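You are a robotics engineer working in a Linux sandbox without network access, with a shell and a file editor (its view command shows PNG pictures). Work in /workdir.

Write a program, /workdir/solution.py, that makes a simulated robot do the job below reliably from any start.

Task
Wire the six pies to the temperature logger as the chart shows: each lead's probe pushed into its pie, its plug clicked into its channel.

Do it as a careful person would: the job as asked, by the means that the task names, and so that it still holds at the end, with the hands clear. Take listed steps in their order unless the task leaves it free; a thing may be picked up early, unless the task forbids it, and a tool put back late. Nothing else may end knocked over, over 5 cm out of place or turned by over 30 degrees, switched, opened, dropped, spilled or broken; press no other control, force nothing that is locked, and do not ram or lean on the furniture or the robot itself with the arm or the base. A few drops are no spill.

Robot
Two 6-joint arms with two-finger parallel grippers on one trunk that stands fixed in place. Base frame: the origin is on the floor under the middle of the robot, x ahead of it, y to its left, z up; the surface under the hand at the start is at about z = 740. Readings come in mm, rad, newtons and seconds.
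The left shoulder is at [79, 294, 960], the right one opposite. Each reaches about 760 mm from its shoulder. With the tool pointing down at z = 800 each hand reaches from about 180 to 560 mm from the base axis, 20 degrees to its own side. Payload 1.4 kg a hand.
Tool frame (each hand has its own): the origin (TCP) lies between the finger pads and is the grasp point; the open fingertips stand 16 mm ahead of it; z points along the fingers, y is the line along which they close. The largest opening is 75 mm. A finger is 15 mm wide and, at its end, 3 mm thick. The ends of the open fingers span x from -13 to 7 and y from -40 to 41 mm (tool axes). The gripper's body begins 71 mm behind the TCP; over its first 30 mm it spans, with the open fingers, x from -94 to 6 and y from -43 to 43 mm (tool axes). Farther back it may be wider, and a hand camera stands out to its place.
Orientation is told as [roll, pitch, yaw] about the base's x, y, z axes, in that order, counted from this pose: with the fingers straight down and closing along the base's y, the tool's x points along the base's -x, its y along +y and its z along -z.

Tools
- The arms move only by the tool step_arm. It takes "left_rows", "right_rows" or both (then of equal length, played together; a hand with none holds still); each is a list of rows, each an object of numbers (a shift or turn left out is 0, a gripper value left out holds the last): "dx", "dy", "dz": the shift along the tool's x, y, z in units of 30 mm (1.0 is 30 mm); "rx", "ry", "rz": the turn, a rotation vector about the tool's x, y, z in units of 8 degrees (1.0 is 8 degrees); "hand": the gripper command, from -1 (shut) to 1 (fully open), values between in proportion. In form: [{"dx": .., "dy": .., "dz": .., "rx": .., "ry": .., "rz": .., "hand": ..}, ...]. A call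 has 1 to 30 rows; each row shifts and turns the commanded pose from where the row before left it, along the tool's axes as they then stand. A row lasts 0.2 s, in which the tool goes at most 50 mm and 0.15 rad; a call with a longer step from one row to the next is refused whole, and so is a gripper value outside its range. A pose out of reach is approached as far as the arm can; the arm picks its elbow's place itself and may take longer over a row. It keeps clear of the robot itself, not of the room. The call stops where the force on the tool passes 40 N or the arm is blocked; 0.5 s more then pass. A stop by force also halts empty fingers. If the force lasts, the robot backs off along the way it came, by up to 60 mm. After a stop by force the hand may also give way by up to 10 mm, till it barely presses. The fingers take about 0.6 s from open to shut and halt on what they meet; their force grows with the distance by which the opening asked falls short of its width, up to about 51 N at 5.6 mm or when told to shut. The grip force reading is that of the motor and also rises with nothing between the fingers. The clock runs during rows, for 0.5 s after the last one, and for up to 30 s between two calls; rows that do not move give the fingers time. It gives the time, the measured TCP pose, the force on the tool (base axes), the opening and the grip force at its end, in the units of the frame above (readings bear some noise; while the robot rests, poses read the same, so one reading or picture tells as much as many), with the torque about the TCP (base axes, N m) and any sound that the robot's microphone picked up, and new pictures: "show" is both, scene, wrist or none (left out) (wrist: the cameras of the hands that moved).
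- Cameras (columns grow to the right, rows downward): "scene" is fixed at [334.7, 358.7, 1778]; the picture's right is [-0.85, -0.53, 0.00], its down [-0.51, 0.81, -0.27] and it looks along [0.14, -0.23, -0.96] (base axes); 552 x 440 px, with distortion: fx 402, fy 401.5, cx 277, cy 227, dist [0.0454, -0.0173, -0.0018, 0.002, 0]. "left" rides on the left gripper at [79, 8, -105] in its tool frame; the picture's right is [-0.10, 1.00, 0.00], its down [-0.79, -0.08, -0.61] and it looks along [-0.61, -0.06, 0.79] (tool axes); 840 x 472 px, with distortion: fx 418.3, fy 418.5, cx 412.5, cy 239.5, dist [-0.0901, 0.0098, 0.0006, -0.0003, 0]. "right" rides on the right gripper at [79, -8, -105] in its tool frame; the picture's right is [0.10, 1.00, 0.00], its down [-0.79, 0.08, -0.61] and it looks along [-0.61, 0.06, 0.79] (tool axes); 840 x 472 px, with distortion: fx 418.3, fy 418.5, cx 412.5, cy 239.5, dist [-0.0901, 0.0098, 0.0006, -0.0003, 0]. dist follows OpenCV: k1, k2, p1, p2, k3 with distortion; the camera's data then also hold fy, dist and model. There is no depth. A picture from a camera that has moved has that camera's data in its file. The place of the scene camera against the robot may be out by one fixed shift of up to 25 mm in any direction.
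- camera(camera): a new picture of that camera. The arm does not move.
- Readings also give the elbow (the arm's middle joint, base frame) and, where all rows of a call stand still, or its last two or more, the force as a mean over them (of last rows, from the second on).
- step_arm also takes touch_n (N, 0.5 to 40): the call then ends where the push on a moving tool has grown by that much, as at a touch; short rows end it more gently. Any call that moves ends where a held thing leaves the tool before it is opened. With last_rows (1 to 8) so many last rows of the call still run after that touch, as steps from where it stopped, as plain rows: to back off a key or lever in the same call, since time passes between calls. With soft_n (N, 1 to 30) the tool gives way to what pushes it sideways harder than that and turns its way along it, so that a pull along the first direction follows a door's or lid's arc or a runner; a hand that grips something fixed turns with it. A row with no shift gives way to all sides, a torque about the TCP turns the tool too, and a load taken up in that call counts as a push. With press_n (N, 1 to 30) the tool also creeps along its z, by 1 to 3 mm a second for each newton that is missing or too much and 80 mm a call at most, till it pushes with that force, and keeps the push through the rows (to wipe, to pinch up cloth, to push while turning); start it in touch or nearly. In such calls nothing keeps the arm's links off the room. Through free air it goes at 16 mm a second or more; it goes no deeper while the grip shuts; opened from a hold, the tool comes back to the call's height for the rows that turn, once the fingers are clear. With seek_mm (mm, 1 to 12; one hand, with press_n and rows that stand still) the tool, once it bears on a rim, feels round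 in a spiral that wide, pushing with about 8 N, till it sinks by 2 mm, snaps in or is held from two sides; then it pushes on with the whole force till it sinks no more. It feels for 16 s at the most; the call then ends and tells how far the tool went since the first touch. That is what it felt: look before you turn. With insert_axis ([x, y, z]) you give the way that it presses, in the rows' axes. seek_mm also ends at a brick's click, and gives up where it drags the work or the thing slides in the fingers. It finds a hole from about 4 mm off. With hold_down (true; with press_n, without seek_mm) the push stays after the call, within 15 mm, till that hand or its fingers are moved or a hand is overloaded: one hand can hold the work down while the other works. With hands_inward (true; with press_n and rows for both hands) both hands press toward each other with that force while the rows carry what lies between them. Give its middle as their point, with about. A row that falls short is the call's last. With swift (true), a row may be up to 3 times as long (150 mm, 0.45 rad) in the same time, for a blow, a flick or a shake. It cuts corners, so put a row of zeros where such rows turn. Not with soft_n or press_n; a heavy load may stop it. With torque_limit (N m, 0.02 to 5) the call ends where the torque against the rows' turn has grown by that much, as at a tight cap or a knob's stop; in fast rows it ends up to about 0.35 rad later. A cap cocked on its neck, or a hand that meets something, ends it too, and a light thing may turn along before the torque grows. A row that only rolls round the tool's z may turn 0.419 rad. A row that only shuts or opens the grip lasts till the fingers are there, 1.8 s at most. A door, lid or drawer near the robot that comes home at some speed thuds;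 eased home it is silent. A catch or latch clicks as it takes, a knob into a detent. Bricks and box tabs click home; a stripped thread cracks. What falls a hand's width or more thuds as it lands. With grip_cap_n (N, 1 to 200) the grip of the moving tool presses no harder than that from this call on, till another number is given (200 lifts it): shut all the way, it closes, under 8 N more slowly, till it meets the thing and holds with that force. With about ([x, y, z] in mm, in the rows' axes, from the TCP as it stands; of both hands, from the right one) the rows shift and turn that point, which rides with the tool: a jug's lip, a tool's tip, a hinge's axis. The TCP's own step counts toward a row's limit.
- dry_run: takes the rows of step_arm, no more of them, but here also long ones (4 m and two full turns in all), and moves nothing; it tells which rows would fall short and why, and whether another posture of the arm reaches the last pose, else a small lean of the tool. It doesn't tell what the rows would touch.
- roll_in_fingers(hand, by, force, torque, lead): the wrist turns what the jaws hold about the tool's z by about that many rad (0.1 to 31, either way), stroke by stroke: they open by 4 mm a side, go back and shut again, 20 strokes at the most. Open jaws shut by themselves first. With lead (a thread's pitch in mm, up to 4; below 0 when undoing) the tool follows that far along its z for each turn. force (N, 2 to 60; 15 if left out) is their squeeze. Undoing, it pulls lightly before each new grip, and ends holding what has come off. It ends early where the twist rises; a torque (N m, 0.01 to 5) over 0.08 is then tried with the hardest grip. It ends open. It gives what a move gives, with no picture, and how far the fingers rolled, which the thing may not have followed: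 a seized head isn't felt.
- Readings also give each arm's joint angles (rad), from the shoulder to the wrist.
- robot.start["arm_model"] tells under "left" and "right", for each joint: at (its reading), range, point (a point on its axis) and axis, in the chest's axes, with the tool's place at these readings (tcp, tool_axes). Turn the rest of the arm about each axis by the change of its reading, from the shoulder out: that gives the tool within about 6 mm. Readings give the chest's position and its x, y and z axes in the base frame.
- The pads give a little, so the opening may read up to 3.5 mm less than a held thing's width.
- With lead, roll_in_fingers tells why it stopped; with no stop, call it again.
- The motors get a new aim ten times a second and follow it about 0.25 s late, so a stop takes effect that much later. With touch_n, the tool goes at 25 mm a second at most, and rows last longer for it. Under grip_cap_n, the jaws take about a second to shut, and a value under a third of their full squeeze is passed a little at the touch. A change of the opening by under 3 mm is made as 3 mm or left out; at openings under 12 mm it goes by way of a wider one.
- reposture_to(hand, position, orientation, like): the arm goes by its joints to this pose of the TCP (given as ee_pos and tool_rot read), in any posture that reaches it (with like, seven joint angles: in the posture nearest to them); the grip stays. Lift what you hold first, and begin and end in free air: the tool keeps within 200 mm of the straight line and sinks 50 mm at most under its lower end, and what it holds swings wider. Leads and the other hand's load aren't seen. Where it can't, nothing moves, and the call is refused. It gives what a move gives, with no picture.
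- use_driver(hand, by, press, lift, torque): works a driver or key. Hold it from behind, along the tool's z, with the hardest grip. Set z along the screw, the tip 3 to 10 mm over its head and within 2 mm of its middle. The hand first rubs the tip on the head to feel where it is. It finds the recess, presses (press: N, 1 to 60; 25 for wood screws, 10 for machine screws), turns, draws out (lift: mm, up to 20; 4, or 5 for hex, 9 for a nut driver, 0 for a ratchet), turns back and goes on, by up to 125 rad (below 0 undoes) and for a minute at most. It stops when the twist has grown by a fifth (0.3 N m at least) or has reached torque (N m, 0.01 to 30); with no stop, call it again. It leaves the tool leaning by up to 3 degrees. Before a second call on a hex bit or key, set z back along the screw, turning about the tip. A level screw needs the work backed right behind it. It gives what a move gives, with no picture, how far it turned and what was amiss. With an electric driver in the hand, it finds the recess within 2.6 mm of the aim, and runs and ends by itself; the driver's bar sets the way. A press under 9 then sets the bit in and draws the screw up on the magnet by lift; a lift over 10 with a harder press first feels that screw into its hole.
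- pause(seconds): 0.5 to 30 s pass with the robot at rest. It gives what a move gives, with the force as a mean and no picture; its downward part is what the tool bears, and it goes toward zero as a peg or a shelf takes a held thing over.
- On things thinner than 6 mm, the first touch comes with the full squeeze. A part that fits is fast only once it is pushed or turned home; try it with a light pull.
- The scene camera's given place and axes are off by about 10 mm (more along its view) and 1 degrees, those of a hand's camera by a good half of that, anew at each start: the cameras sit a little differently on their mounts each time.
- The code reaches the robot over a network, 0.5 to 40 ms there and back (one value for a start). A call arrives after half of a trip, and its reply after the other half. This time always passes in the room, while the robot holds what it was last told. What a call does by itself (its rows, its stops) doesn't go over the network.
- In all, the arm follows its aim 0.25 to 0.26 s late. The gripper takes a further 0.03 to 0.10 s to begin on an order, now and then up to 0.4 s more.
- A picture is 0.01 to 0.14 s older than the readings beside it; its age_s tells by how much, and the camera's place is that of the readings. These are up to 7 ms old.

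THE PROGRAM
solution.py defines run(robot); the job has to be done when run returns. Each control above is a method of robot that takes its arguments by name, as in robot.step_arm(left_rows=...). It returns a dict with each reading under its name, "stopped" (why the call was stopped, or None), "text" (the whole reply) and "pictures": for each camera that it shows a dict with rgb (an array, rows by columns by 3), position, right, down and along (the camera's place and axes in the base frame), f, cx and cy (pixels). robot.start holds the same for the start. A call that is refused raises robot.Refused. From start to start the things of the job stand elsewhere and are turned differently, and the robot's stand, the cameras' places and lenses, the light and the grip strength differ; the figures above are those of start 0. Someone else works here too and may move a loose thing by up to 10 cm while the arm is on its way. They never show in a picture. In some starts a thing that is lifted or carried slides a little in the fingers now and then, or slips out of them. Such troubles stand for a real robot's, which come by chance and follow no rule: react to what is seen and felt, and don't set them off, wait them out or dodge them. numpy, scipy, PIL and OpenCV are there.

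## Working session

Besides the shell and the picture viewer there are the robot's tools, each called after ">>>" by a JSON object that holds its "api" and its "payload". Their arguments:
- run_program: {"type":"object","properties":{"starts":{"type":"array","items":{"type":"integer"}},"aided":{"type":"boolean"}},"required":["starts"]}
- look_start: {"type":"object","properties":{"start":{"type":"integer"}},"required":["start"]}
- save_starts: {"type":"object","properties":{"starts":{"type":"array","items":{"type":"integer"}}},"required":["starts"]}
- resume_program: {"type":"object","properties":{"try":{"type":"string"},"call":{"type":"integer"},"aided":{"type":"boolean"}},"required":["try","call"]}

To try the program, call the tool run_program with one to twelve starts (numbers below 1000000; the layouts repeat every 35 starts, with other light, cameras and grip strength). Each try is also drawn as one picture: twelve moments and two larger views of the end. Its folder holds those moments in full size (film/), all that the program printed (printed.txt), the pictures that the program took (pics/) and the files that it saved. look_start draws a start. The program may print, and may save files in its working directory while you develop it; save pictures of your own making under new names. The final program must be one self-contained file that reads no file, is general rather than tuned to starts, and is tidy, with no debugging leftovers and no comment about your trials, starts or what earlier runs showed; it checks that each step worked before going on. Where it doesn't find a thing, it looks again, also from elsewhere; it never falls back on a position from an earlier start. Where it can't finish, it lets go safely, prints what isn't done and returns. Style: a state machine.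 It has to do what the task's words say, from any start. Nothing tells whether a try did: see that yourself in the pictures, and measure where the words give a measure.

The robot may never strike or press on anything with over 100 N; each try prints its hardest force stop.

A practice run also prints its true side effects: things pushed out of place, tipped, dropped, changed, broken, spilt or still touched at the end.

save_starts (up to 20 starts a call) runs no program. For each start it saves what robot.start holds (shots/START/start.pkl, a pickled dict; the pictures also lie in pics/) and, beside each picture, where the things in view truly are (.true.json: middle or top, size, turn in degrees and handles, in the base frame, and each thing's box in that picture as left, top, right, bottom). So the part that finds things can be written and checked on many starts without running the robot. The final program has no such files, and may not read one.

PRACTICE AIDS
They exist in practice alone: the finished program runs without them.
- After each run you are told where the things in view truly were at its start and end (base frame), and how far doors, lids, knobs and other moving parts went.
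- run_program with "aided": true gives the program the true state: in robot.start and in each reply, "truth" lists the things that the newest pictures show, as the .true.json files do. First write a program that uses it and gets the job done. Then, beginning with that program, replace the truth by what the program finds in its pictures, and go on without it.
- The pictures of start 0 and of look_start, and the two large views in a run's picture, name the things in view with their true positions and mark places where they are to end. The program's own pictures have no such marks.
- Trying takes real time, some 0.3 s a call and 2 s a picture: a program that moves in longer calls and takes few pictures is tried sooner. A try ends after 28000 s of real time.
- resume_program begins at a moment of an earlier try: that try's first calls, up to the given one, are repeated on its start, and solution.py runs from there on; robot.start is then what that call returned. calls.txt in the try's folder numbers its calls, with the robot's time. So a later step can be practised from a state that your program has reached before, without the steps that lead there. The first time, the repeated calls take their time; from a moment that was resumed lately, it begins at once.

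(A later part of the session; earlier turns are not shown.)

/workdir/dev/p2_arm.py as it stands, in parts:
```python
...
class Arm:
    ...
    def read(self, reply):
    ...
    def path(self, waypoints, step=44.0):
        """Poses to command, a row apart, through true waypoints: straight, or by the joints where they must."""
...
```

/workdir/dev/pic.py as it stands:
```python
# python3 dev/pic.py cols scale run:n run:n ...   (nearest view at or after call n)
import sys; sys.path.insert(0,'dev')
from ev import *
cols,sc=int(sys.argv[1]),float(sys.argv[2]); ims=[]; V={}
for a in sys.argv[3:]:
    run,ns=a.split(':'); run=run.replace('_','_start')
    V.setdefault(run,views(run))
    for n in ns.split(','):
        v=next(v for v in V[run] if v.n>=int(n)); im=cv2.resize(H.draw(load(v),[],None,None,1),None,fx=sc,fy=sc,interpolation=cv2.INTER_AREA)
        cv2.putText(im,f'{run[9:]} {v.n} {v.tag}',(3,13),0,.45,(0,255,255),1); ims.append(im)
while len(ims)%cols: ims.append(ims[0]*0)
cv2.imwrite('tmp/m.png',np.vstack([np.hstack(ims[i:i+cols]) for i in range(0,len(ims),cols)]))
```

View /workdir/tmp/m.png

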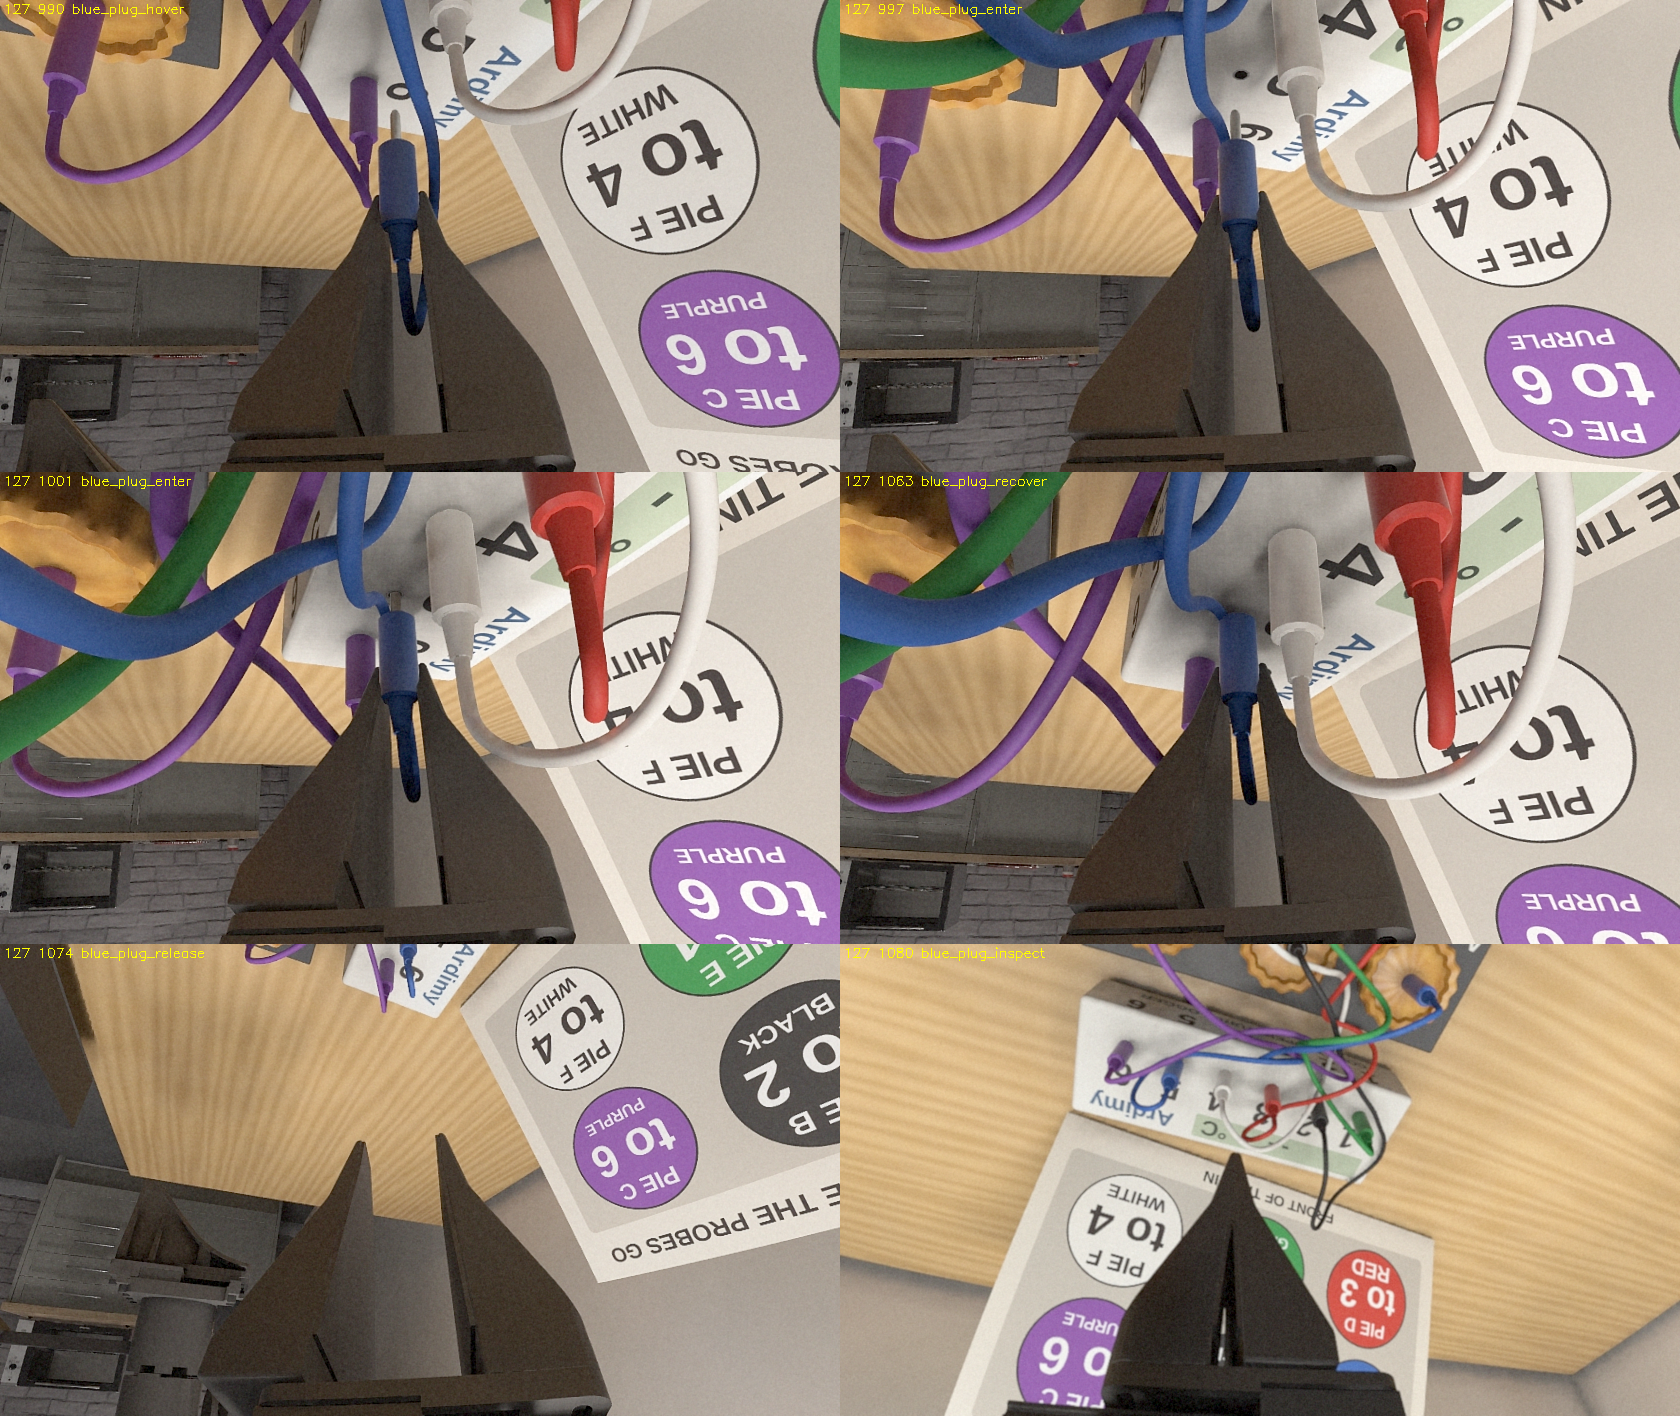

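```bash
cd /workdir; awk '/STATE black_plug_hover/{f=1} /STATE white/{f=0} f' runs/032_start111/log.txt | cut -c1-170 | grep -v "in hand\|as before" | head -40; awk '/STATE blue_probe_hover/{f=1} /STATE blue_plug/{f=0} f' runs/032_start137/log.txt | cut -c1-200 | grep -v "as before"| head -60
```

```text
[172 154] STATE black_plug_hover cpu10
[172 154] stance [41.7  0. ] merit 0.04
[175 157] holes 7 {7: [7.0, 7.6], 8: [7.1, 5.2]}
[175 157] STATE black_plug_enter cpu10
[176 158] nudge right asked 5.3 left [ 1.7  0.4 -2.5] F [-0.5 -1.3 -0.2]
[177 158] holes 7 {}
[181 161] holes 7 {}
[181 161] touch 0 miss -5.0 -0.0 seen False depth 0.2 by reading [ 0.7 -1.5  0.2] [1.  1.  4.1]
[183 164] stir 2.3 [-1.8 -1.1 -1.9] [-4.  -4.6  3.8]
[185 165] sink 4.6 [-0.7 -1.4 10. ]
[187 167] caught 24.4 [-16.8  17.7   3.7] [-2.7 -3.1  1.4]
[192 174] slipped [-0.1  0.  -1.1]
[192 174] holes 7 {}
[192 174] touch 1 miss 0.0 0.0 seen False depth 0.1 by reading [ 2.6 -2.3  0.1] [1.3 1.1 3. ]
[194 176] stir 0.4 [ 0.7 -1.6  0.1] [0.8 0.3 2.8]
[198 180] holes 7 {8: [8.9, 4.1]}
[198 180] touch 2 miss 0.0 0.0 seen False depth 1.0 by reading [ 2.7 -1.8  1. ] [2.  1.2 2.6]
[200 182] stir -12.0 [ 3.2  0.  12.7] [-1.5 -1.2  5. ]
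[204 186] holes 7 {6: [6.8, 5.9], 8: [6.5, 1.8]}
[204 186] touch 3 miss 5.4 -2.8 seen True depth 1.7 by reading [ 4.1 -0.6  1.7] [-3.  -3.6  2.9]
[208 189] holes 7 {8: [6.9, 2.1], 9: [7.1, -0.6]}
[208 189] touch 4 miss 14.1 0.3 seen True depth 2.7 by reading [2.6 1.  4.4] [-1.2 -1.8  2.4]
[210 192] stir 3.8 [-0.8  0.2 -1.1] [0.1 0.2 1.6]
[212 193] sink 10.1 [-0.1 -0.7  8.6]
[214 194] caught 3.6 [-0.1  4.7  4.5] [ 4.8  0.4 -1. ]
[216 196] caught 7.6 [ 5.  -0.9  5. ] [ 4.   7.  -0.8]
[218 197] STATE black_plug_push cpu11
[220 198] press 12 depth 10.1 [-2.3 -1.5 -4. ] [-2.2 -1.3 10.9] None False
[222 199] press 16 depth 14.1 [-1.9 -2.2 -7.9] [-1.2 -2.9 16. ] None False
[224 201] press 20 depth 17.5 [ -3.2  -1.7 -11.2] [-4.5 -4.2 21.4] None False
[226 202] press 24 depth 26.0 [ -4.6  -4.2 -19.9] [-3.  -3.4 25.8] None False
[228 204] RESYNC right stopped in row 4 (right hand): the arm was blocked; the commanded pose is now the measured one [141.2 128.7 234.1] ['t: 203.7', 'heard: snap', 'sto
[228 204] press 28 depth 21.1 [ -0.7  -2.9 -14.8] [-14.8 -14.9   8.1] stopped in row 4 (right hand): the arm was blocked; the commanded pose is now the measured one True
[230 205] press 4 depth 12.5 [ 0.4  0.5 -6.4] [-3.3 -2.7  7.6] None True
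[231 206] STATE black_plug_release cpu11
[233 208] RESYNC right None [ -9.1  -7.6 -28.8] ['t: 208.2', 'stops so far: 1']
[236 212] STATE choose cpu11 [580.0, 182.0, 809.0] 1
[1166 1073] STATE blue_probe_hover cpu41
[1166 1073] stance [-27.   0.] merit 1.00
[1169 1075] holes 0 {0: [-2.1, 2.3]}
[1169 1075] STATE blue_probe_enter cpu41
[1170 1076] nudge left asked 18.7 left [ 0.6 -1.2 -1.1] F [ 0.7 -0.7  0.7]
[1171 1076] in hand [-4.4  0.1 10.8] swing 30.3 skew -0.5 farther 4.4 q0.44 gain0.13 seen0.84 w10.5 needle 1.00
[1171 1076] holes 0 {0: [-1.1, 2.1]}
[1175 1080] in hand [-4.5  0.1 10.8] swing 30.9 skew -0.6 farther 4.8 q0.44 gain0.11 seen0.84 w10.5 needle 1.00
[1175 1080] touch 0 miss -8.2 -0.8 seen True depth -1.3 by reading [-5.6  1.3 -1.3] [ 1.1 -0.6  6.8]
[1180 1086] in hand [-3.7  0.  11. ] swing 30.1 skew -0.5 farther 2.2 q0.44 gain0.11 seen0.84 w10.5 needle 1.00
[1180 1086] touch 1 miss 7.7 -0.2 seen True depth 4.3 by reading [4.7 0.6 3. ] [ 1.1 -0.7  1.4]
[1182 1088] stir 7.5 [ 1.   0.2 -3.3] [-3.   0.9  3.2]
[1184 1090] sink 8.5 [-0.9  0.8  8.2]
[1186 1091] caught 4.4 [3.  3.4 0.6] [-0.1 -2.   1.6]
[1188 1092] caught 6.1 [ 0.5 -2.2  0.9] [1.4 3.3 0.6]
[1190 1093] STATE blue_probe_push cpu42
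[1192 1094] press 8 depth 9.5 [-0.6  0.1 -1.3] [-1.2  0.3  8.3] None False
[1194 1095] press 12 depth 10.5 [-1.5  0.2 -2.3] [ 1.1  0.  12. ] None False
[1196 1096] press 16 depth 12.2 [-2.8  1.  -4.1] [-0.1 -0.7 18.7] None False
[1198 1097] RESYNC left stopped in row 3 (left hand): the held thing left the tool; the commanded pose is now the measured one [ 49.1 -34.   29.3] ['t: 1097.1', 'stops so far: 1, the hardest at 40 N',
[1198 1097] press 20 depth 50.4 [-31.6  10.6 -44.1] [1.1 0.4 0.1] stopped in row 3 (left hand): the held thing left the tool; the commanded pose is now the measured one False
[1200 1098] press 4 depth 55.3 [-27.1  10.7 -48.8] [-7.7  5.3 16. ] None False
[1205 1102] press 8 depth 54.8 [-1.5  0.  -1.9] [-1.7  0.8 11.4] None False
[1207 1103] press 12 depth 56.0 [-2.2  0.2 -3.2] [-2.1  1.5 15.5] None False
[1209 1104] press 16 depth 57.0 [-3.3  1.  -4.3] [-1.3  0.3 18.5] None False
[1211 1105] press 20 depth 60.2 [-5.7  1.5 -7.6] [-2.7  2.2 23.1] None False
[1213 1106] press 24 depth 64.0 [ -8.2   2.3 -11.5] [-3.4  1.9 30. ] None False
[1215 1107] press 28 depth 64.9 [ -8.7   2.4 -12.5] [-2.7  2.7 37.1] None False
[1217 1108] RESYNC left stopped in row 3 (left hand): the force on the tool passed its limit at 40 N (the readings are from after the stop); the commanded pose is now the measured one [108.9 -65.9  79
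[1217 1108] press 32 depth 53.9 [-0.9 -1.9 -0.4] [-0.9  3.4  3.9] stopped in row 3 (left hand): the force on the tool passed its limit at 40 N (the readings are from after the stop); the commanded pos
[1219 1110] press 4 depth 54.9 [-1.2 -1.3 -1.7] [-3.8  2.7 11.9] None False
[1221 1111] in step left [0.8 1.6 3.7]
[1227 1116] TROUBLE the grip does not loosen
[1227 1116] STATE blue_probe_recover cpu42 [414.0, 110.0, 820.0] 3
[1229 1117] STATE blue_probe_retreat cpu42
[1235 1126] match tin [-0.6  6.   0. ] 0.71 here 0.64
[1237 1127] match logger [121.6 -84.5  12. ] 0.48 here 0.47
[1238 1129] empty set()
[1238 1129] STATE choose cpu42 [416.0, 112.0, 819.0] 1
```

```bash
cd /workdir; awk '/STATE blue_probe_pick/{f=1} /STATE blue_probe_hover/{f=0} f' runs/032_start137/log.txt | cut -c1-200 | grep -v "nudge"| head -60; python3 dev/pic.py 2 1 032_111:175,181,208,236 032_137:1166,1171,1180,1228
```

```text
[1138 1044] STATE blue_probe_pick cpu40
[1138 1044] landing [18.5 18.5] [11. 11.]
[1140 1045] level q0.72 pitched 0 q0.72
[1140 1045] refit [-0.1 -1.9  0. ] -41.4 q0.72 seen1.00
[1144 1048] refit [-1.   2.   0.9] -41.4 q0.80 seen1.00
[1144 1048] at table [2.1 0.6 0. ] table 740.9 lifted 0.0
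[1147 1050] refit [0.1 0.1 0.1] -41.2 q0.79 seen1.00
[1147 1050] at table [-1.3  1.9  0.1] table 741.0 lifted 0.0
[1148 1051] gripped 10.5
[1150 1053] in hand [-6.5  0.3 10.1] swing 89.3 skew -1.1 farther 3.3 q0.58 gain0.07 seen0.78 w10.5 needle 1.00
[1150 1053] STATE blue_probe_swing cpu41
[1150 1053] swings [1.0, 1.0, 1.0, 1.0, 1.0, 1.0, 1.0, 1.0, 1.0, 1.0, 1.0, 1.0, 1.0] 21 31 59
[1150 1053] meeting [-10. 190.  35.  20.] room 0.48
[1153 1059] watch [-2.   0.1  8.9] swing 90.2 q0.81 seen1.00 w10.5 line 1.93
[1157 1063] watch [-3.1  0.2  8.3] swing 74.4 q0.78 seen1.00 w11.4 line 2.12
[1157 1063] aim 55 lead 8.0 lever 7.4 slid [-1.1  0.1 -0.6] [-0.3  0.8  1.3] 5.2
[1159 1065] watch [-3.3  0.   7.8] swing 44.0 q0.76 seen1.00 w11.4 line 1.90
[1159 1065] aim 40 lead 14.0 lever 6.2 slid [-1.3 -0.1 -1.1] [-0.8  1.5  0.1] 5.1
[1161 1066] watch [-4.9 -0.3  5.1] swing 28.7 q0.91 seen1.00 w11.4 line 1.89
[1161 1066] aim 31 lead 15.4 lever 10.0 slid [-3.  -0.5 -3.8] [-0.1  0.3  1.5] 4.6
[1164 1068] watch [-3.2 -0.6  4. ] swing 28.9 q0.93 seen1.00 w10.5 line 1.55
[1166 1073] in hand [-5.   0.2 10.6] swing 32.7 skew -0.7 farther 6.0 q0.59 gain0.31 seen0.83 w10.5 needle 1.00
```

View /workdir/tmp/m.png

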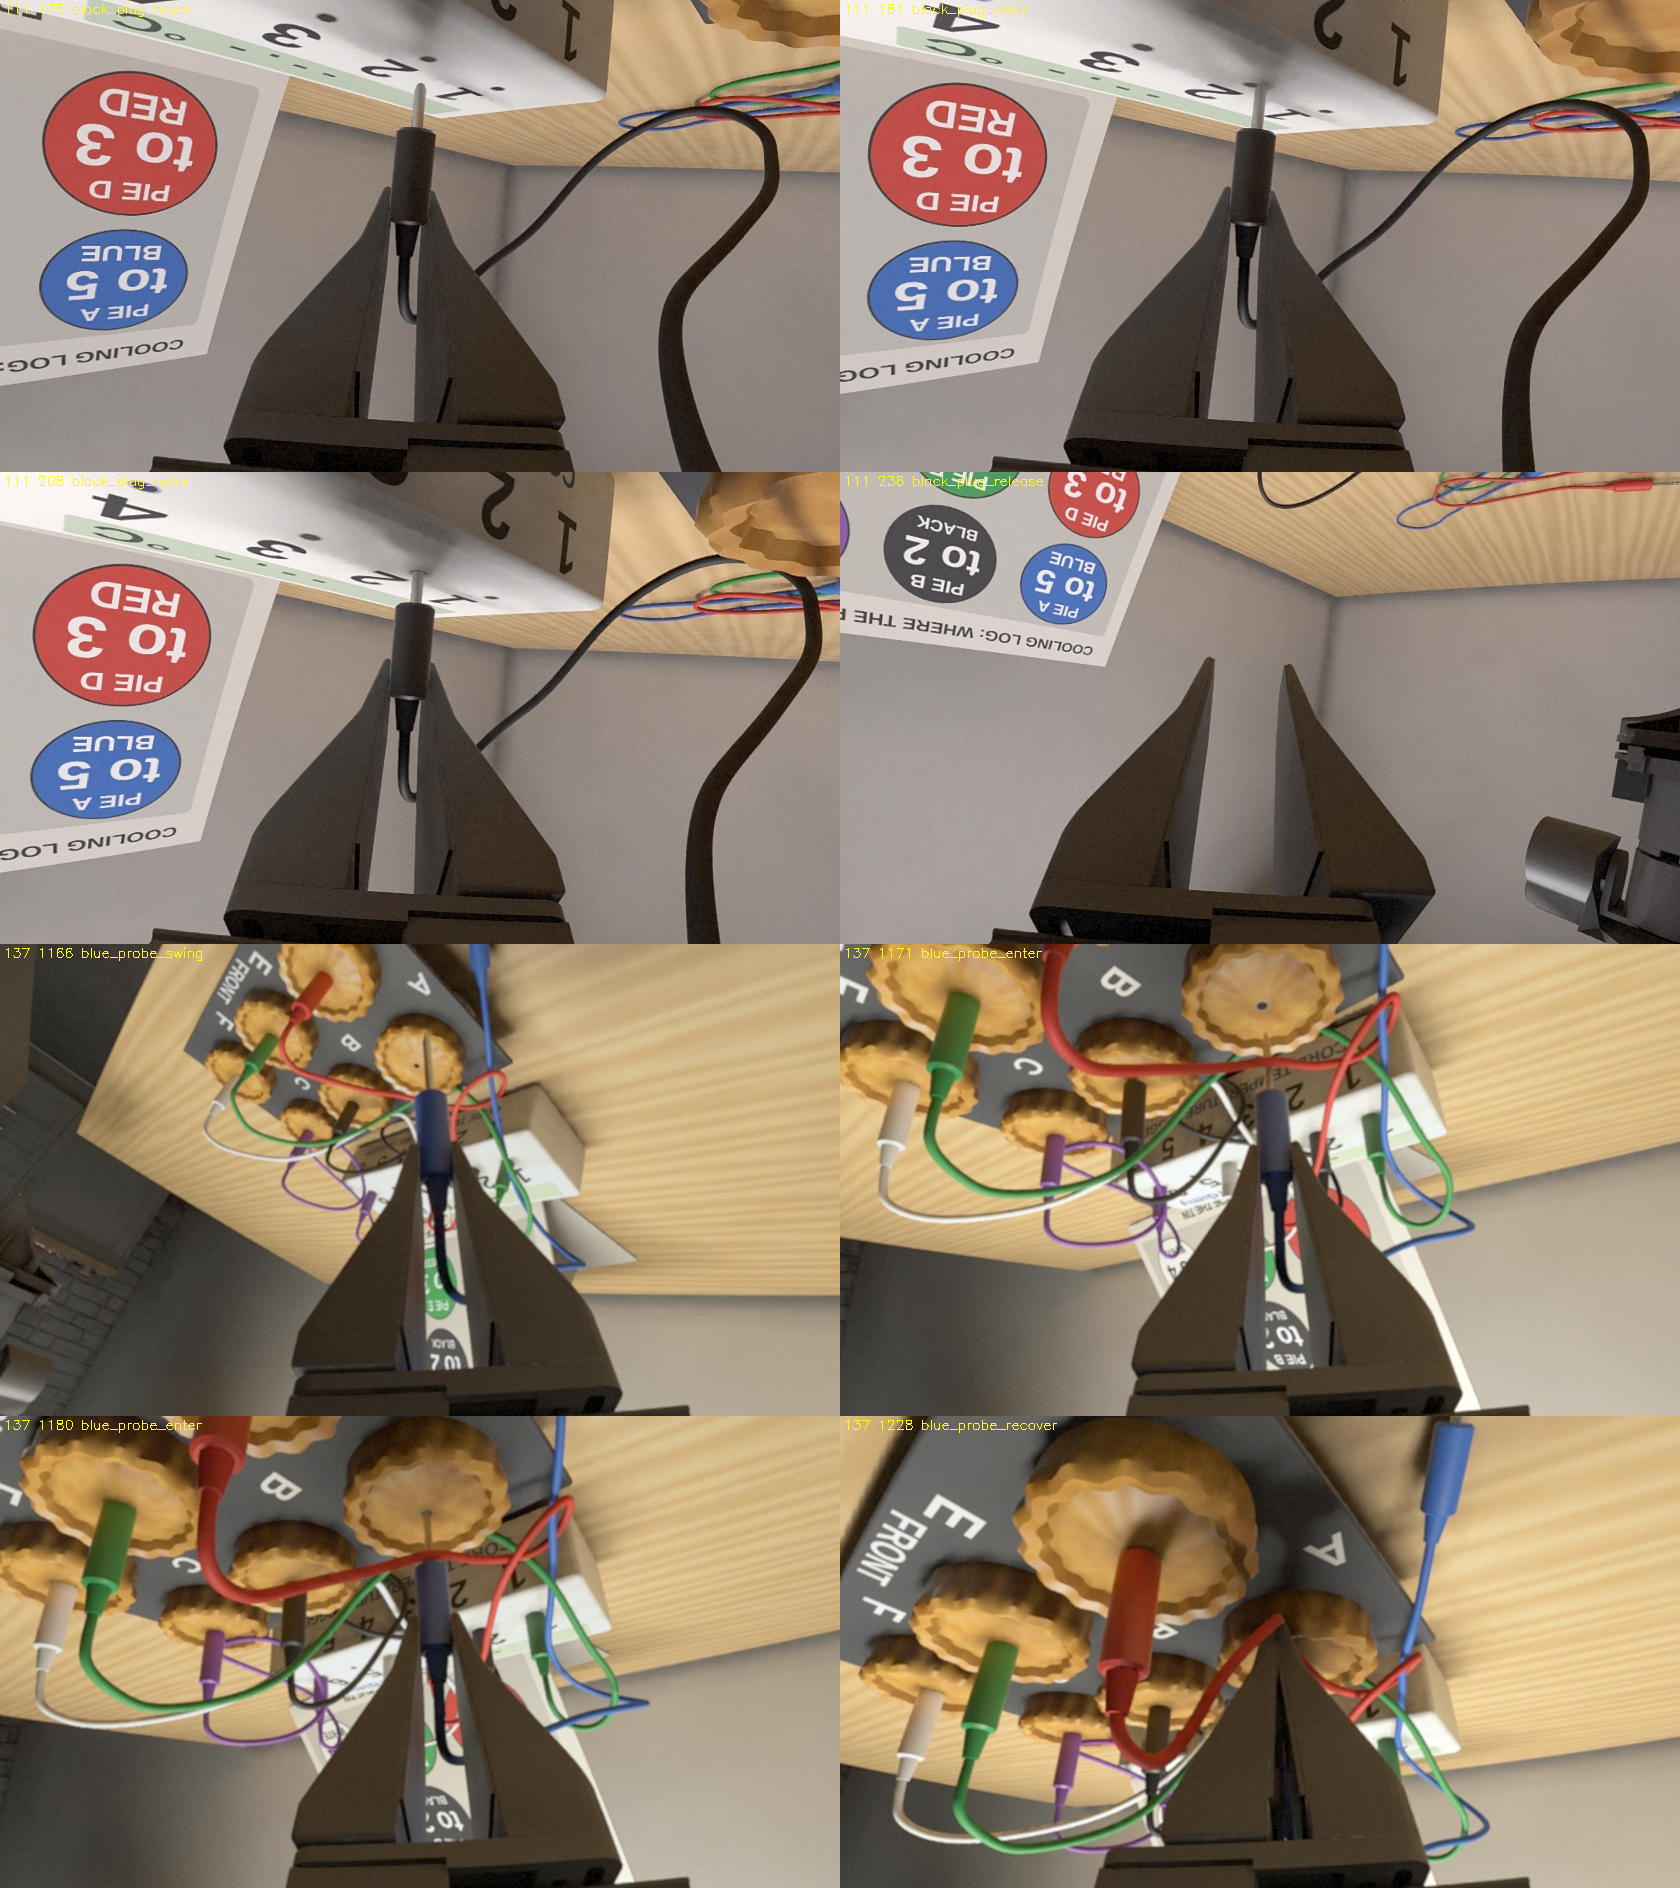

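```bash
cd /workdir; for s in 133 137; do grep -n "STATE" runs/032_start$s/log.txt | grep "blue\|red" | cut -c1-120; done; awk '/STATE blue_plug_seek/{f=1} f' runs/032_start133/log.txt | cut -c1-160 | head -14
```

```text
562:[685 620] STATE red_probe_seek cpu26
573:[689 626] STATE red_probe_approach cpu27 [405.0, 484.0, 746.0] 90
576:[692 627] STATE red_probe_pick cpu27
590:[704 636] STATE red_probe_swing cpu27
610:[722 657] STATE red_probe_hover cpu28
613:[725 660] STATE red_probe_enter cpu28
628:[746 678] STATE red_probe_push cpu29
637:[763 688] STATE red_probe_release cpu29
639:[768 693] STATE red_plug_seek cpu29
642:[772 698] STATE red_plug_approach cpu29 [438.0, 412.0, 746.0] 89
645:[775 701] STATE red_plug_pick cpu29
663:[790 712] STATE red_plug_swing cpu30
683:[808 734] STATE red_plug_hover cpu31
686:[811 737] STATE red_plug_enter cpu31
707:[840 763] STATE red_plug_push cpu31
711:[847 768] STATE red_plug_release cpu31
713:[852 773] STATE blue_probe_seek cpu31
716:[856 777] STATE blue_probe_approach cpu32 [372.0, 363.0, 746.0] 90
719:[859 779] STATE blue_probe_pick cpu32
730:[868 786] STATE blue_probe_swing cpu32
747:[884 805] STATE blue_probe_hover cpu33
750:[887 807] STATE blue_probe_enter cpu33
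765:[908 826] STATE blue_probe_push cpu34
773:[923 835] STATE blue_probe_release cpu34
775:[928 840] STATE blue_plug_seek cpu34
786:[946 856] STATE blue_plug_recover cpu36 [355.0, 203.0, 752.0] 65
787:[948 858] STATE blue_plug_retreat cpu36
792:[957 868] STATE blue_plug_seek cpu37
803:[975 884] STATE blue_plug_recover cpu39 [355.0, 203.0, 752.0] 65
804:[977 885] STATE blue_plug_retreat cpu39
809:[986 896] STATE blue_plug_seek cpu40
820:[1004 911] STATE blue_plug_recover cpu43 [355.0, 203.0, 752.0] 65
821:[1006 912] STATE blue_plug_retreat cpu43
826:[1015 923] STATE blue_plug_seek cpu43
837:[1033 939] STATE blue_plug_recover cpu46 [355.0, 203.0, 752.0] 65
838:[1035 940] STATE blue_plug_retreat cpu46
782:[960 883] STATE red_probe_seek cpu34
793:[964 887] STATE red_probe_approach cpu35 [369.0, 424.0, 746.0] 90
797:[967 888] STATE red_probe_pick cpu35
808:[976 895] STATE red_probe_swing cpu35
828:[994 917] STATE red_probe_hover cpu36
831:[997 919] STATE red_probe_enter cpu36
849:[1022 940] STATE red_probe_push cpu36
856:[1035 948] STATE red_probe_release cpu36
858:[1040 953] STATE red_plug_seek cpu36
861:[1044 958] STATE red_plug_approach cpu37 [411.0, 385.0, 747.0] 88
865:[1047 960] STATE red_plug_pick cpu37
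879:[1059 969] STATE red_plug_swing cpu38
902:[1079 992] STATE red_plug_hover cpu38
905:[1082 994] STATE red_plug_enter cpu38
934:[1119 1027] STATE red_plug_push cpu39
938:[1126 1032] STATE red_plug_release cpu39
940:[1131 1038] STATE blue_probe_seek cpu39
947:[1135 1042] STATE blue_probe_approach cpu40 [376.0, 327.0, 746.0] 90
951:[1138 1044] STATE blue_probe_pick cpu40
966:[1150 1053] STATE blue_probe_swing cpu41
983:[1166 1073] STATE blue_probe_hover cpu41
986:[1169 1075] STATE blue_probe_enter cpu41
1001:[1190 1093] STATE blue_probe_push cpu42
1019:[1227 1116] STATE blue_probe_recover cpu42 [414.0, 110.0, 820.0] 3
1020:[1229 1117] STATE blue_probe_retreat cpu42
[928 840] STATE blue_plug_seek cpu34
[930 842] ends blue
[932 843] ends blue
[934 844] ends blue
[936 846] ends blue
[938 848] ends blue
[940 850] ends blue
[942 852] ends blue
[944 854] ends blue
[946 856] ends blue
[946 856] TROUBLE the blue plug is not found
[946 856] STATE blue_plug_recover cpu36 [355.0, 203.0, 752.0] 65
[948 858] STATE blue_plug_retreat cpu36
[954 864] match tin [-3.1  2.9  0. ] 0.70 here 0.68
```

```bash
cd /workdir; awk '/STATE blue_plug_seek/{f=1} f' runs/032_start137/log.txt | cut -c1-160 | head -4; python3 dev/pic.py 2 1 032_133:687,770,854,930 032_137:962,1042,1133,1235
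```

```text
(no output)
```

View /workdir/tmp/m.png

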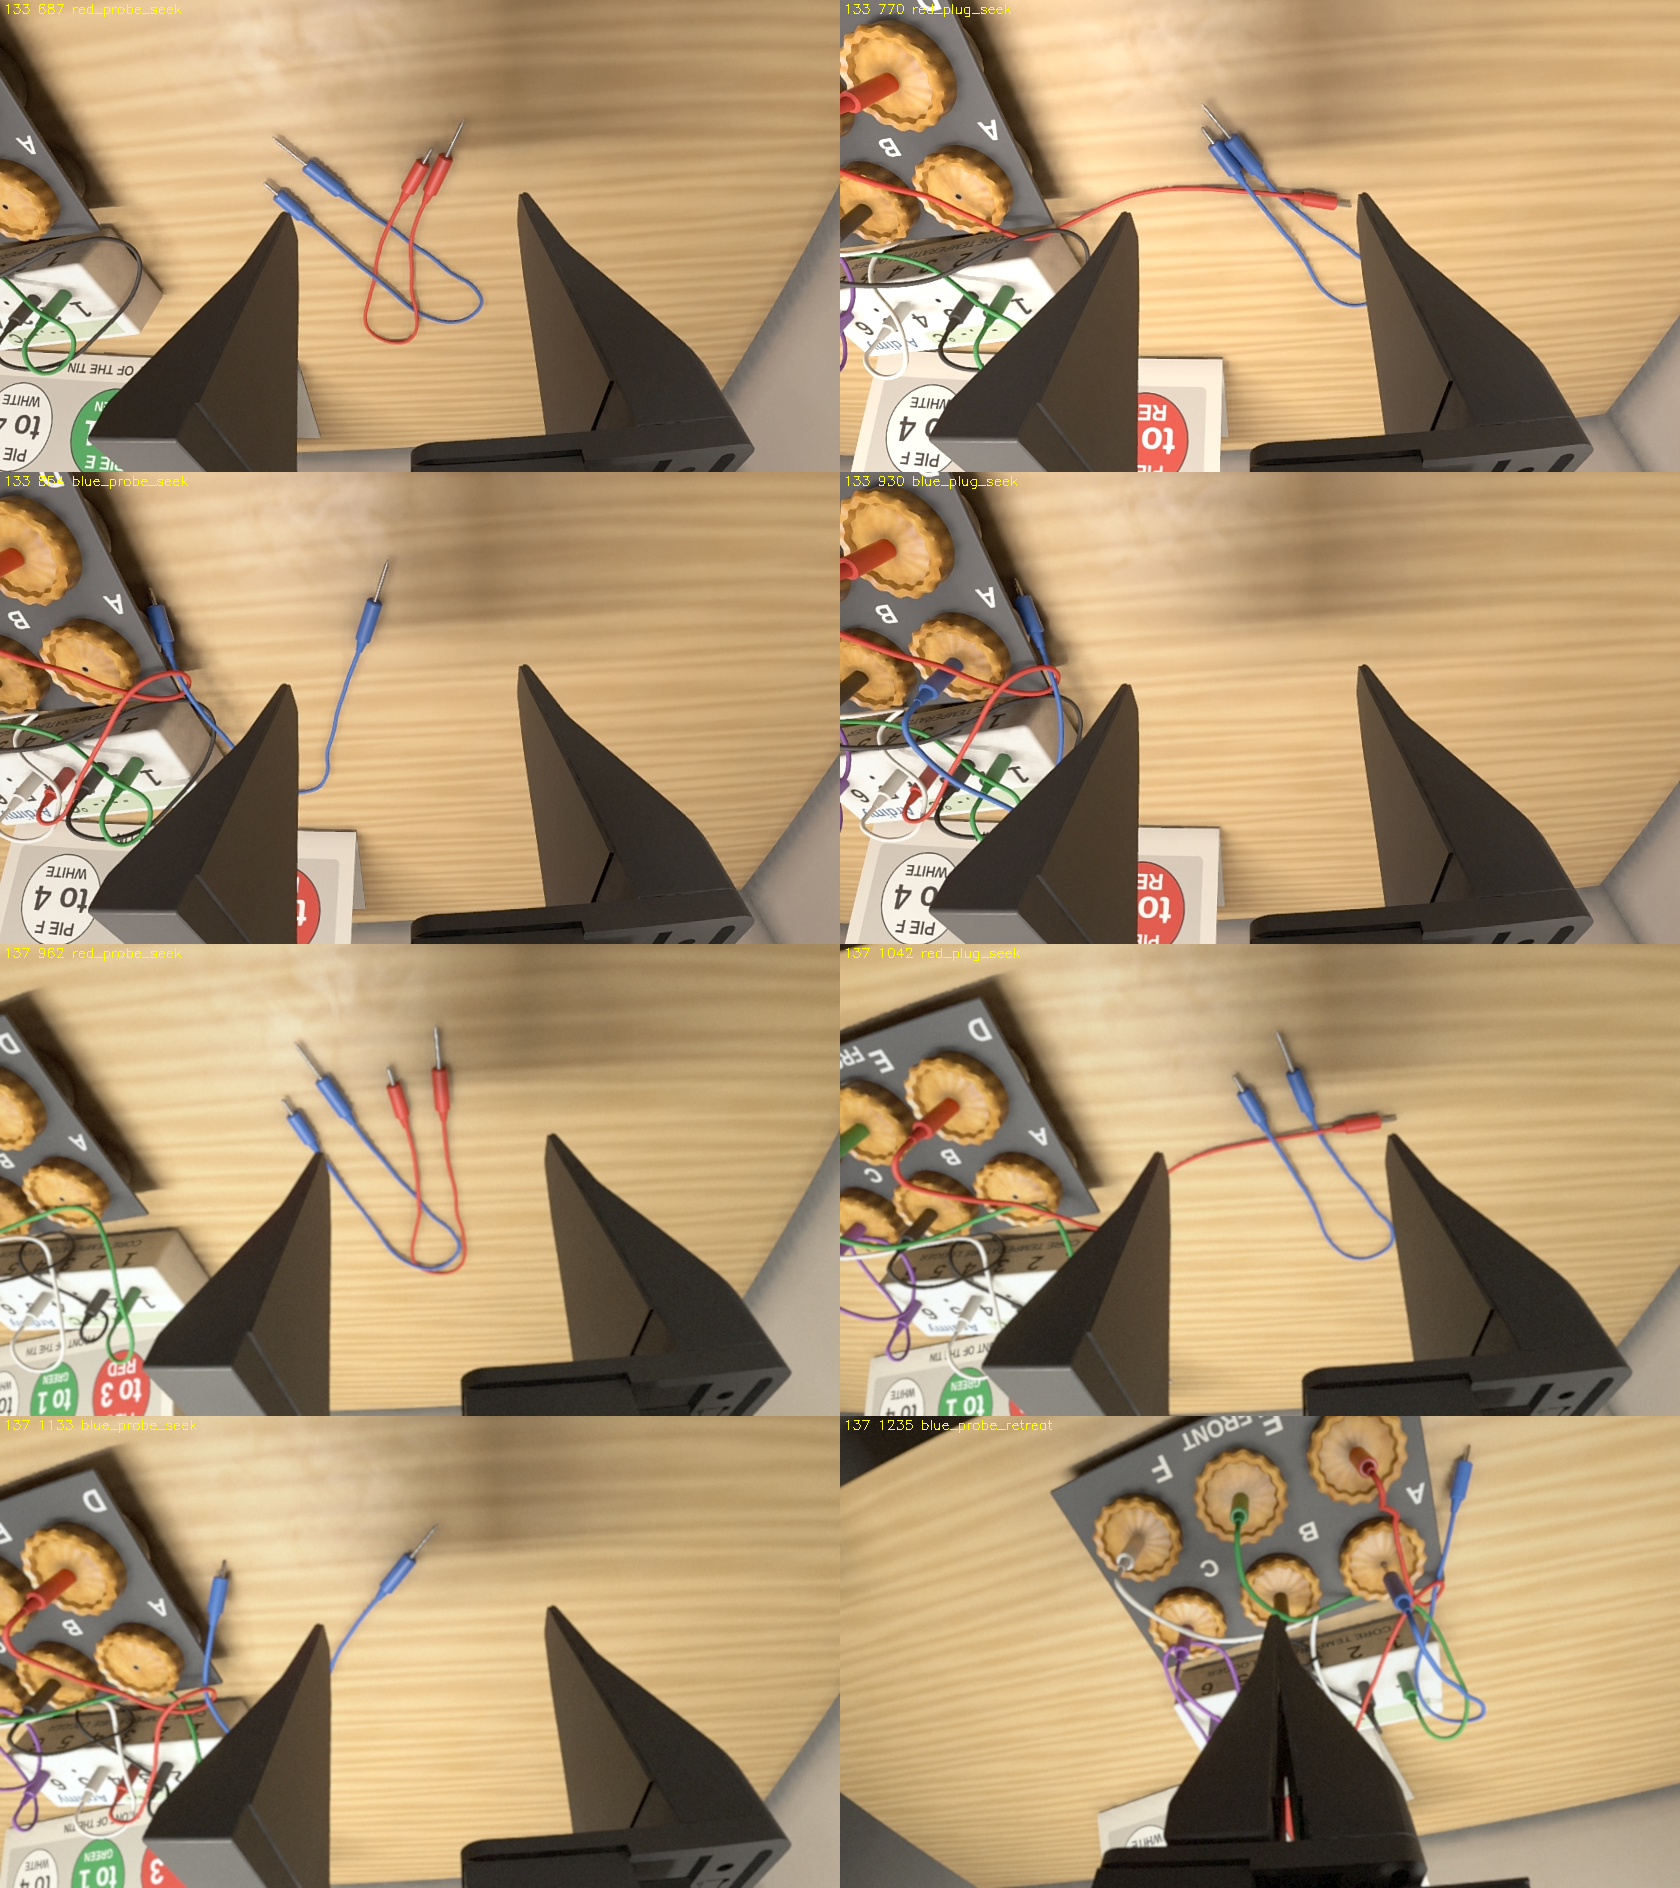

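```bash
cd /workdir; ls runs | cut -c1-3 | uniq -c | tail -14; for r in 025 026 027 028 029 030 031 032; do for d in runs/${r}_*; do [ -f $d/log.txt ] && awk -v d=${d#runs/} '/STATE/{s=$4} /TROUBLE/{$2="";print d, s, substr($0,1,110)} /left the tool/{print d, s, $1, "LEFT"}' $d/log.txt; done; done | sed 's/TROUBLE//; s/_start/_/' | awk '{k=$1" "$2; c[k]++; if(c[k]<=2)print}' | head -120
```

```text
      1 019
      1 020
      4 021
      1 022
      4 023
      6 024
     10 025
      1 026
     12 027
      1 028
      1 029
      1 030
     12 031
     12 032
025_0 purple_probe_approach [375   a pose is out of the right arm's reach
025_0 purple_probe_approach [391   a pose is out of the right arm's reach
025_0 green_plug_push [468   the green plug does not snap in
025_0 green_plug_recover [473   the held end is stuck
025_0 green_plug_seek [502   the green plug is not found
025_2 purple_plug_push [696   the purple plug does not snap in
025_2 purple_plug_recover [700   the held end is stuck
025_2 purple_plug_seek [731   the purple plug is not found
025_2 purple_plug_seek [820   the purple plug is not found
025_3 blue_probe_push [358   the blue probe does not snap in
025_3 red_plug_enter [654   the tip does not find its hole
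025_3 white_plug_push [887   the white plug does not snap in
025_4 white_plug_push [297   the white plug does not snap in
025_4 white_plug_recover [302   the held end is stuck
025_4 white_plug_approach [336   the white plug lies where the hand cannot take it
025_4 purple_plug_push [417   the purple plug does not snap in
025_4 purple_plug_recover [422   the held end is stuck
025_4 purple_plug_seek [451   the purple plug is not found
025_5 white_plug_enter [712   the tip does not find its hole
025_6 black_plug_hover [188   a pose is out of the right arm's reach
025_6 black_plug_approach [220   a pose is out of the right arm's reach
025_6 white_plug_enter [397   the tip does not find its hole
025_6 white_plug_approach [429   a pose is out of the right arm's reach
025_7 red_plug_push [812   the red plug does not snap in
025_7 red_plug_recover [817   the held end is stuck
025_7 red_plug_seek [844   the red plug is not found
025_7 red_plug_seek [873   the red plug is not found
025_8 black_plug_hover [164   the hand has no room over the hole
027_35 black_probe_enter [193   the tip does not find its hole
027_35 black_plug_hover [317   the logger is not where it was
027_35 purple_plug_enter [671   the tip does not find its hole
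027_35 purple_plug_enter [838   the tip does not find its hole
027_35 green_plug_swing [979   the right arm has not followed its commands
027_41 white_plug_swing [305   a pose is out of the left arm's reach
027_41 blue_plug_seek [767   the blue plug is not found
027_41 blue_plug_seek [797   the blue plug is not found
027_45 black_plug_hover [168   the hand has no room over the hole
027_45 green_plug_push [626   the green plug does not snap in
027_45 red_plug_enter [1055   the tip does not find its hole
027_47 black_plug_push [240   the black plug does not snap in
027_47 blue_plug_enter [963   the tip does not find its hole
027_48 white_probe_push [269   the white probe does not snap in
027_48 white_plug_swing [391 LEFT
027_48 white_plug_swing [392   the held white plug is not seen from the side
027_48 green_plug_push [742   the green plug does not snap in
027_48 green_plug_push [868   the green plug does not snap in
027_51 green_probe_push [413   the green probe does not snap in
027_51 white_plug_enter [1028   the tip does not find its hole
027_62 blue_probe_push [437   the blue probe does not snap in
027_69 blue_plug_enter [852   the tip does not find its hole
027_69 blue_plug_enter [995   the tip does not find its hole
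031_84 green_plug_hover [262   the logger is not where it was
031_84 green_plug_hover [362   the logger is not where it was
031_84 green_probe_pick [399   the green probe has moved
031_84 green_probe_pick [427   the fingers did not close on the green probe alone
031_89 green_plug_swing [541 LEFT
031_89 green_plug_swing [542   the held green plug is not seen from the side
031_89 green_plug_seek [575   the green plug is not found
031_89 green_probe_swing [615 LEFT
031_89 green_probe_swing [616   the held green probe is not seen from the side
031_90 red_probe_hover [886   the tin is not where it was
031_90 red_probe_swing [930   the right arm has not followed its commands
031_90 red_plug_seek [986   the red plug is not found
031_90 red_plug_pick [1040   the red plug has moved
031_92 blue_probe_push [459   the left arm has no room to push
031_92 purple_probe_push [1189   the right arm has no room to push
031_93 red_plug_push [1018   the red plug does not snap in
031_94 black_probe_pick [75   stopped in row 2 (right hand): the force on the tool passed its limit at 40 N (the readings are f
031_94 white_probe_enter [899   the white probe does not find its hole
031_98 blue_plug_seek [777   the blue plug is not found
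031_98 blue_plug_seek [806   the blue plug is not found
031_99 white_probe_seek [239   the white probe is not found
031_99 white_probe_seek [278   the white probe is not found
031_99 white_plug_enter [394   the white plug is not in the fingers
032_111 blue_plug_pick [1014   the fingers did not close on the blue plug alone
032_111 blue_plug_pick [1049   the fingers did not close on the blue plug alone
032_111 blue_plug_hover [1117   the hand has no room over the hole
032_119 black_probe_enter [269   the black probe does not find its hole
032_119 white_probe_enter [718   the white probe does not find its hole
032_119 white_probe_enter [965   the white probe does not find its hole
032_119 white_plug_push [1192   the white plug does not snap in
032_124 green_plug_pick [511   stopped in row 2 (left hand): the force on the tool passed its limit at 40 N (the readings are f
032_124 green_plug_swing [548 LEFT
032_124 green_plug_swing [553   the grip does not loosen
032_124 green_probe_swing [589 LEFT
032_124 green_probe_swing [590   the held green probe is not seen from the side
032_127 blue_plug_push [1062   the blue plug does not snap in
032_133 blue_plug_seek [946   the blue plug is not found
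032_133 blue_plug_seek [975   the blue plug is not found
032_136 green_plug_swing [552 LEFT
032_136 green_plug_swing [553   the held green plug is not seen from the side
032_136 green_probe_swing [652 LEFT
032_136 green_probe_swing [653   the held green probe is not seen from the side
032_136 red_plug_hover [885   the logger is not where it was
032_137 black_plug_enter [325   the black plug does not find its hole
032_137 blue_probe_push [1198 LEFT
032_137 blue_probe_push [1198 LEFT
```

```bash
cd /workdir; cat > dev/t54.py <<'E'
import sys; sys.path.insert(0,'dev')
from ev import *
ims=[]
for d in sorted(glob.glob('runs/03[12]_*')):
    fs=sorted(glob.glob(d+'/dbg/*over.png'))
    log=open(d+'/log.txt').read()
    if 'blue_plug_release' in log and fs:
        im=cv2.imread(fs[-1])[0:300,170:670]; cv2.putText(im,d[5:],(3,290),0,.5,(0,255,255),1); ims.append(im)
while len(ims)%4: ims.append(ims[0]*0)
cv2.imwrite('tmp/m.png',np.vstack([np.hstack(ims[i:i+4]) for i in range(0,len(ims),4)]))
E
python3 dev/t54.py
```

```text
(no output)
```

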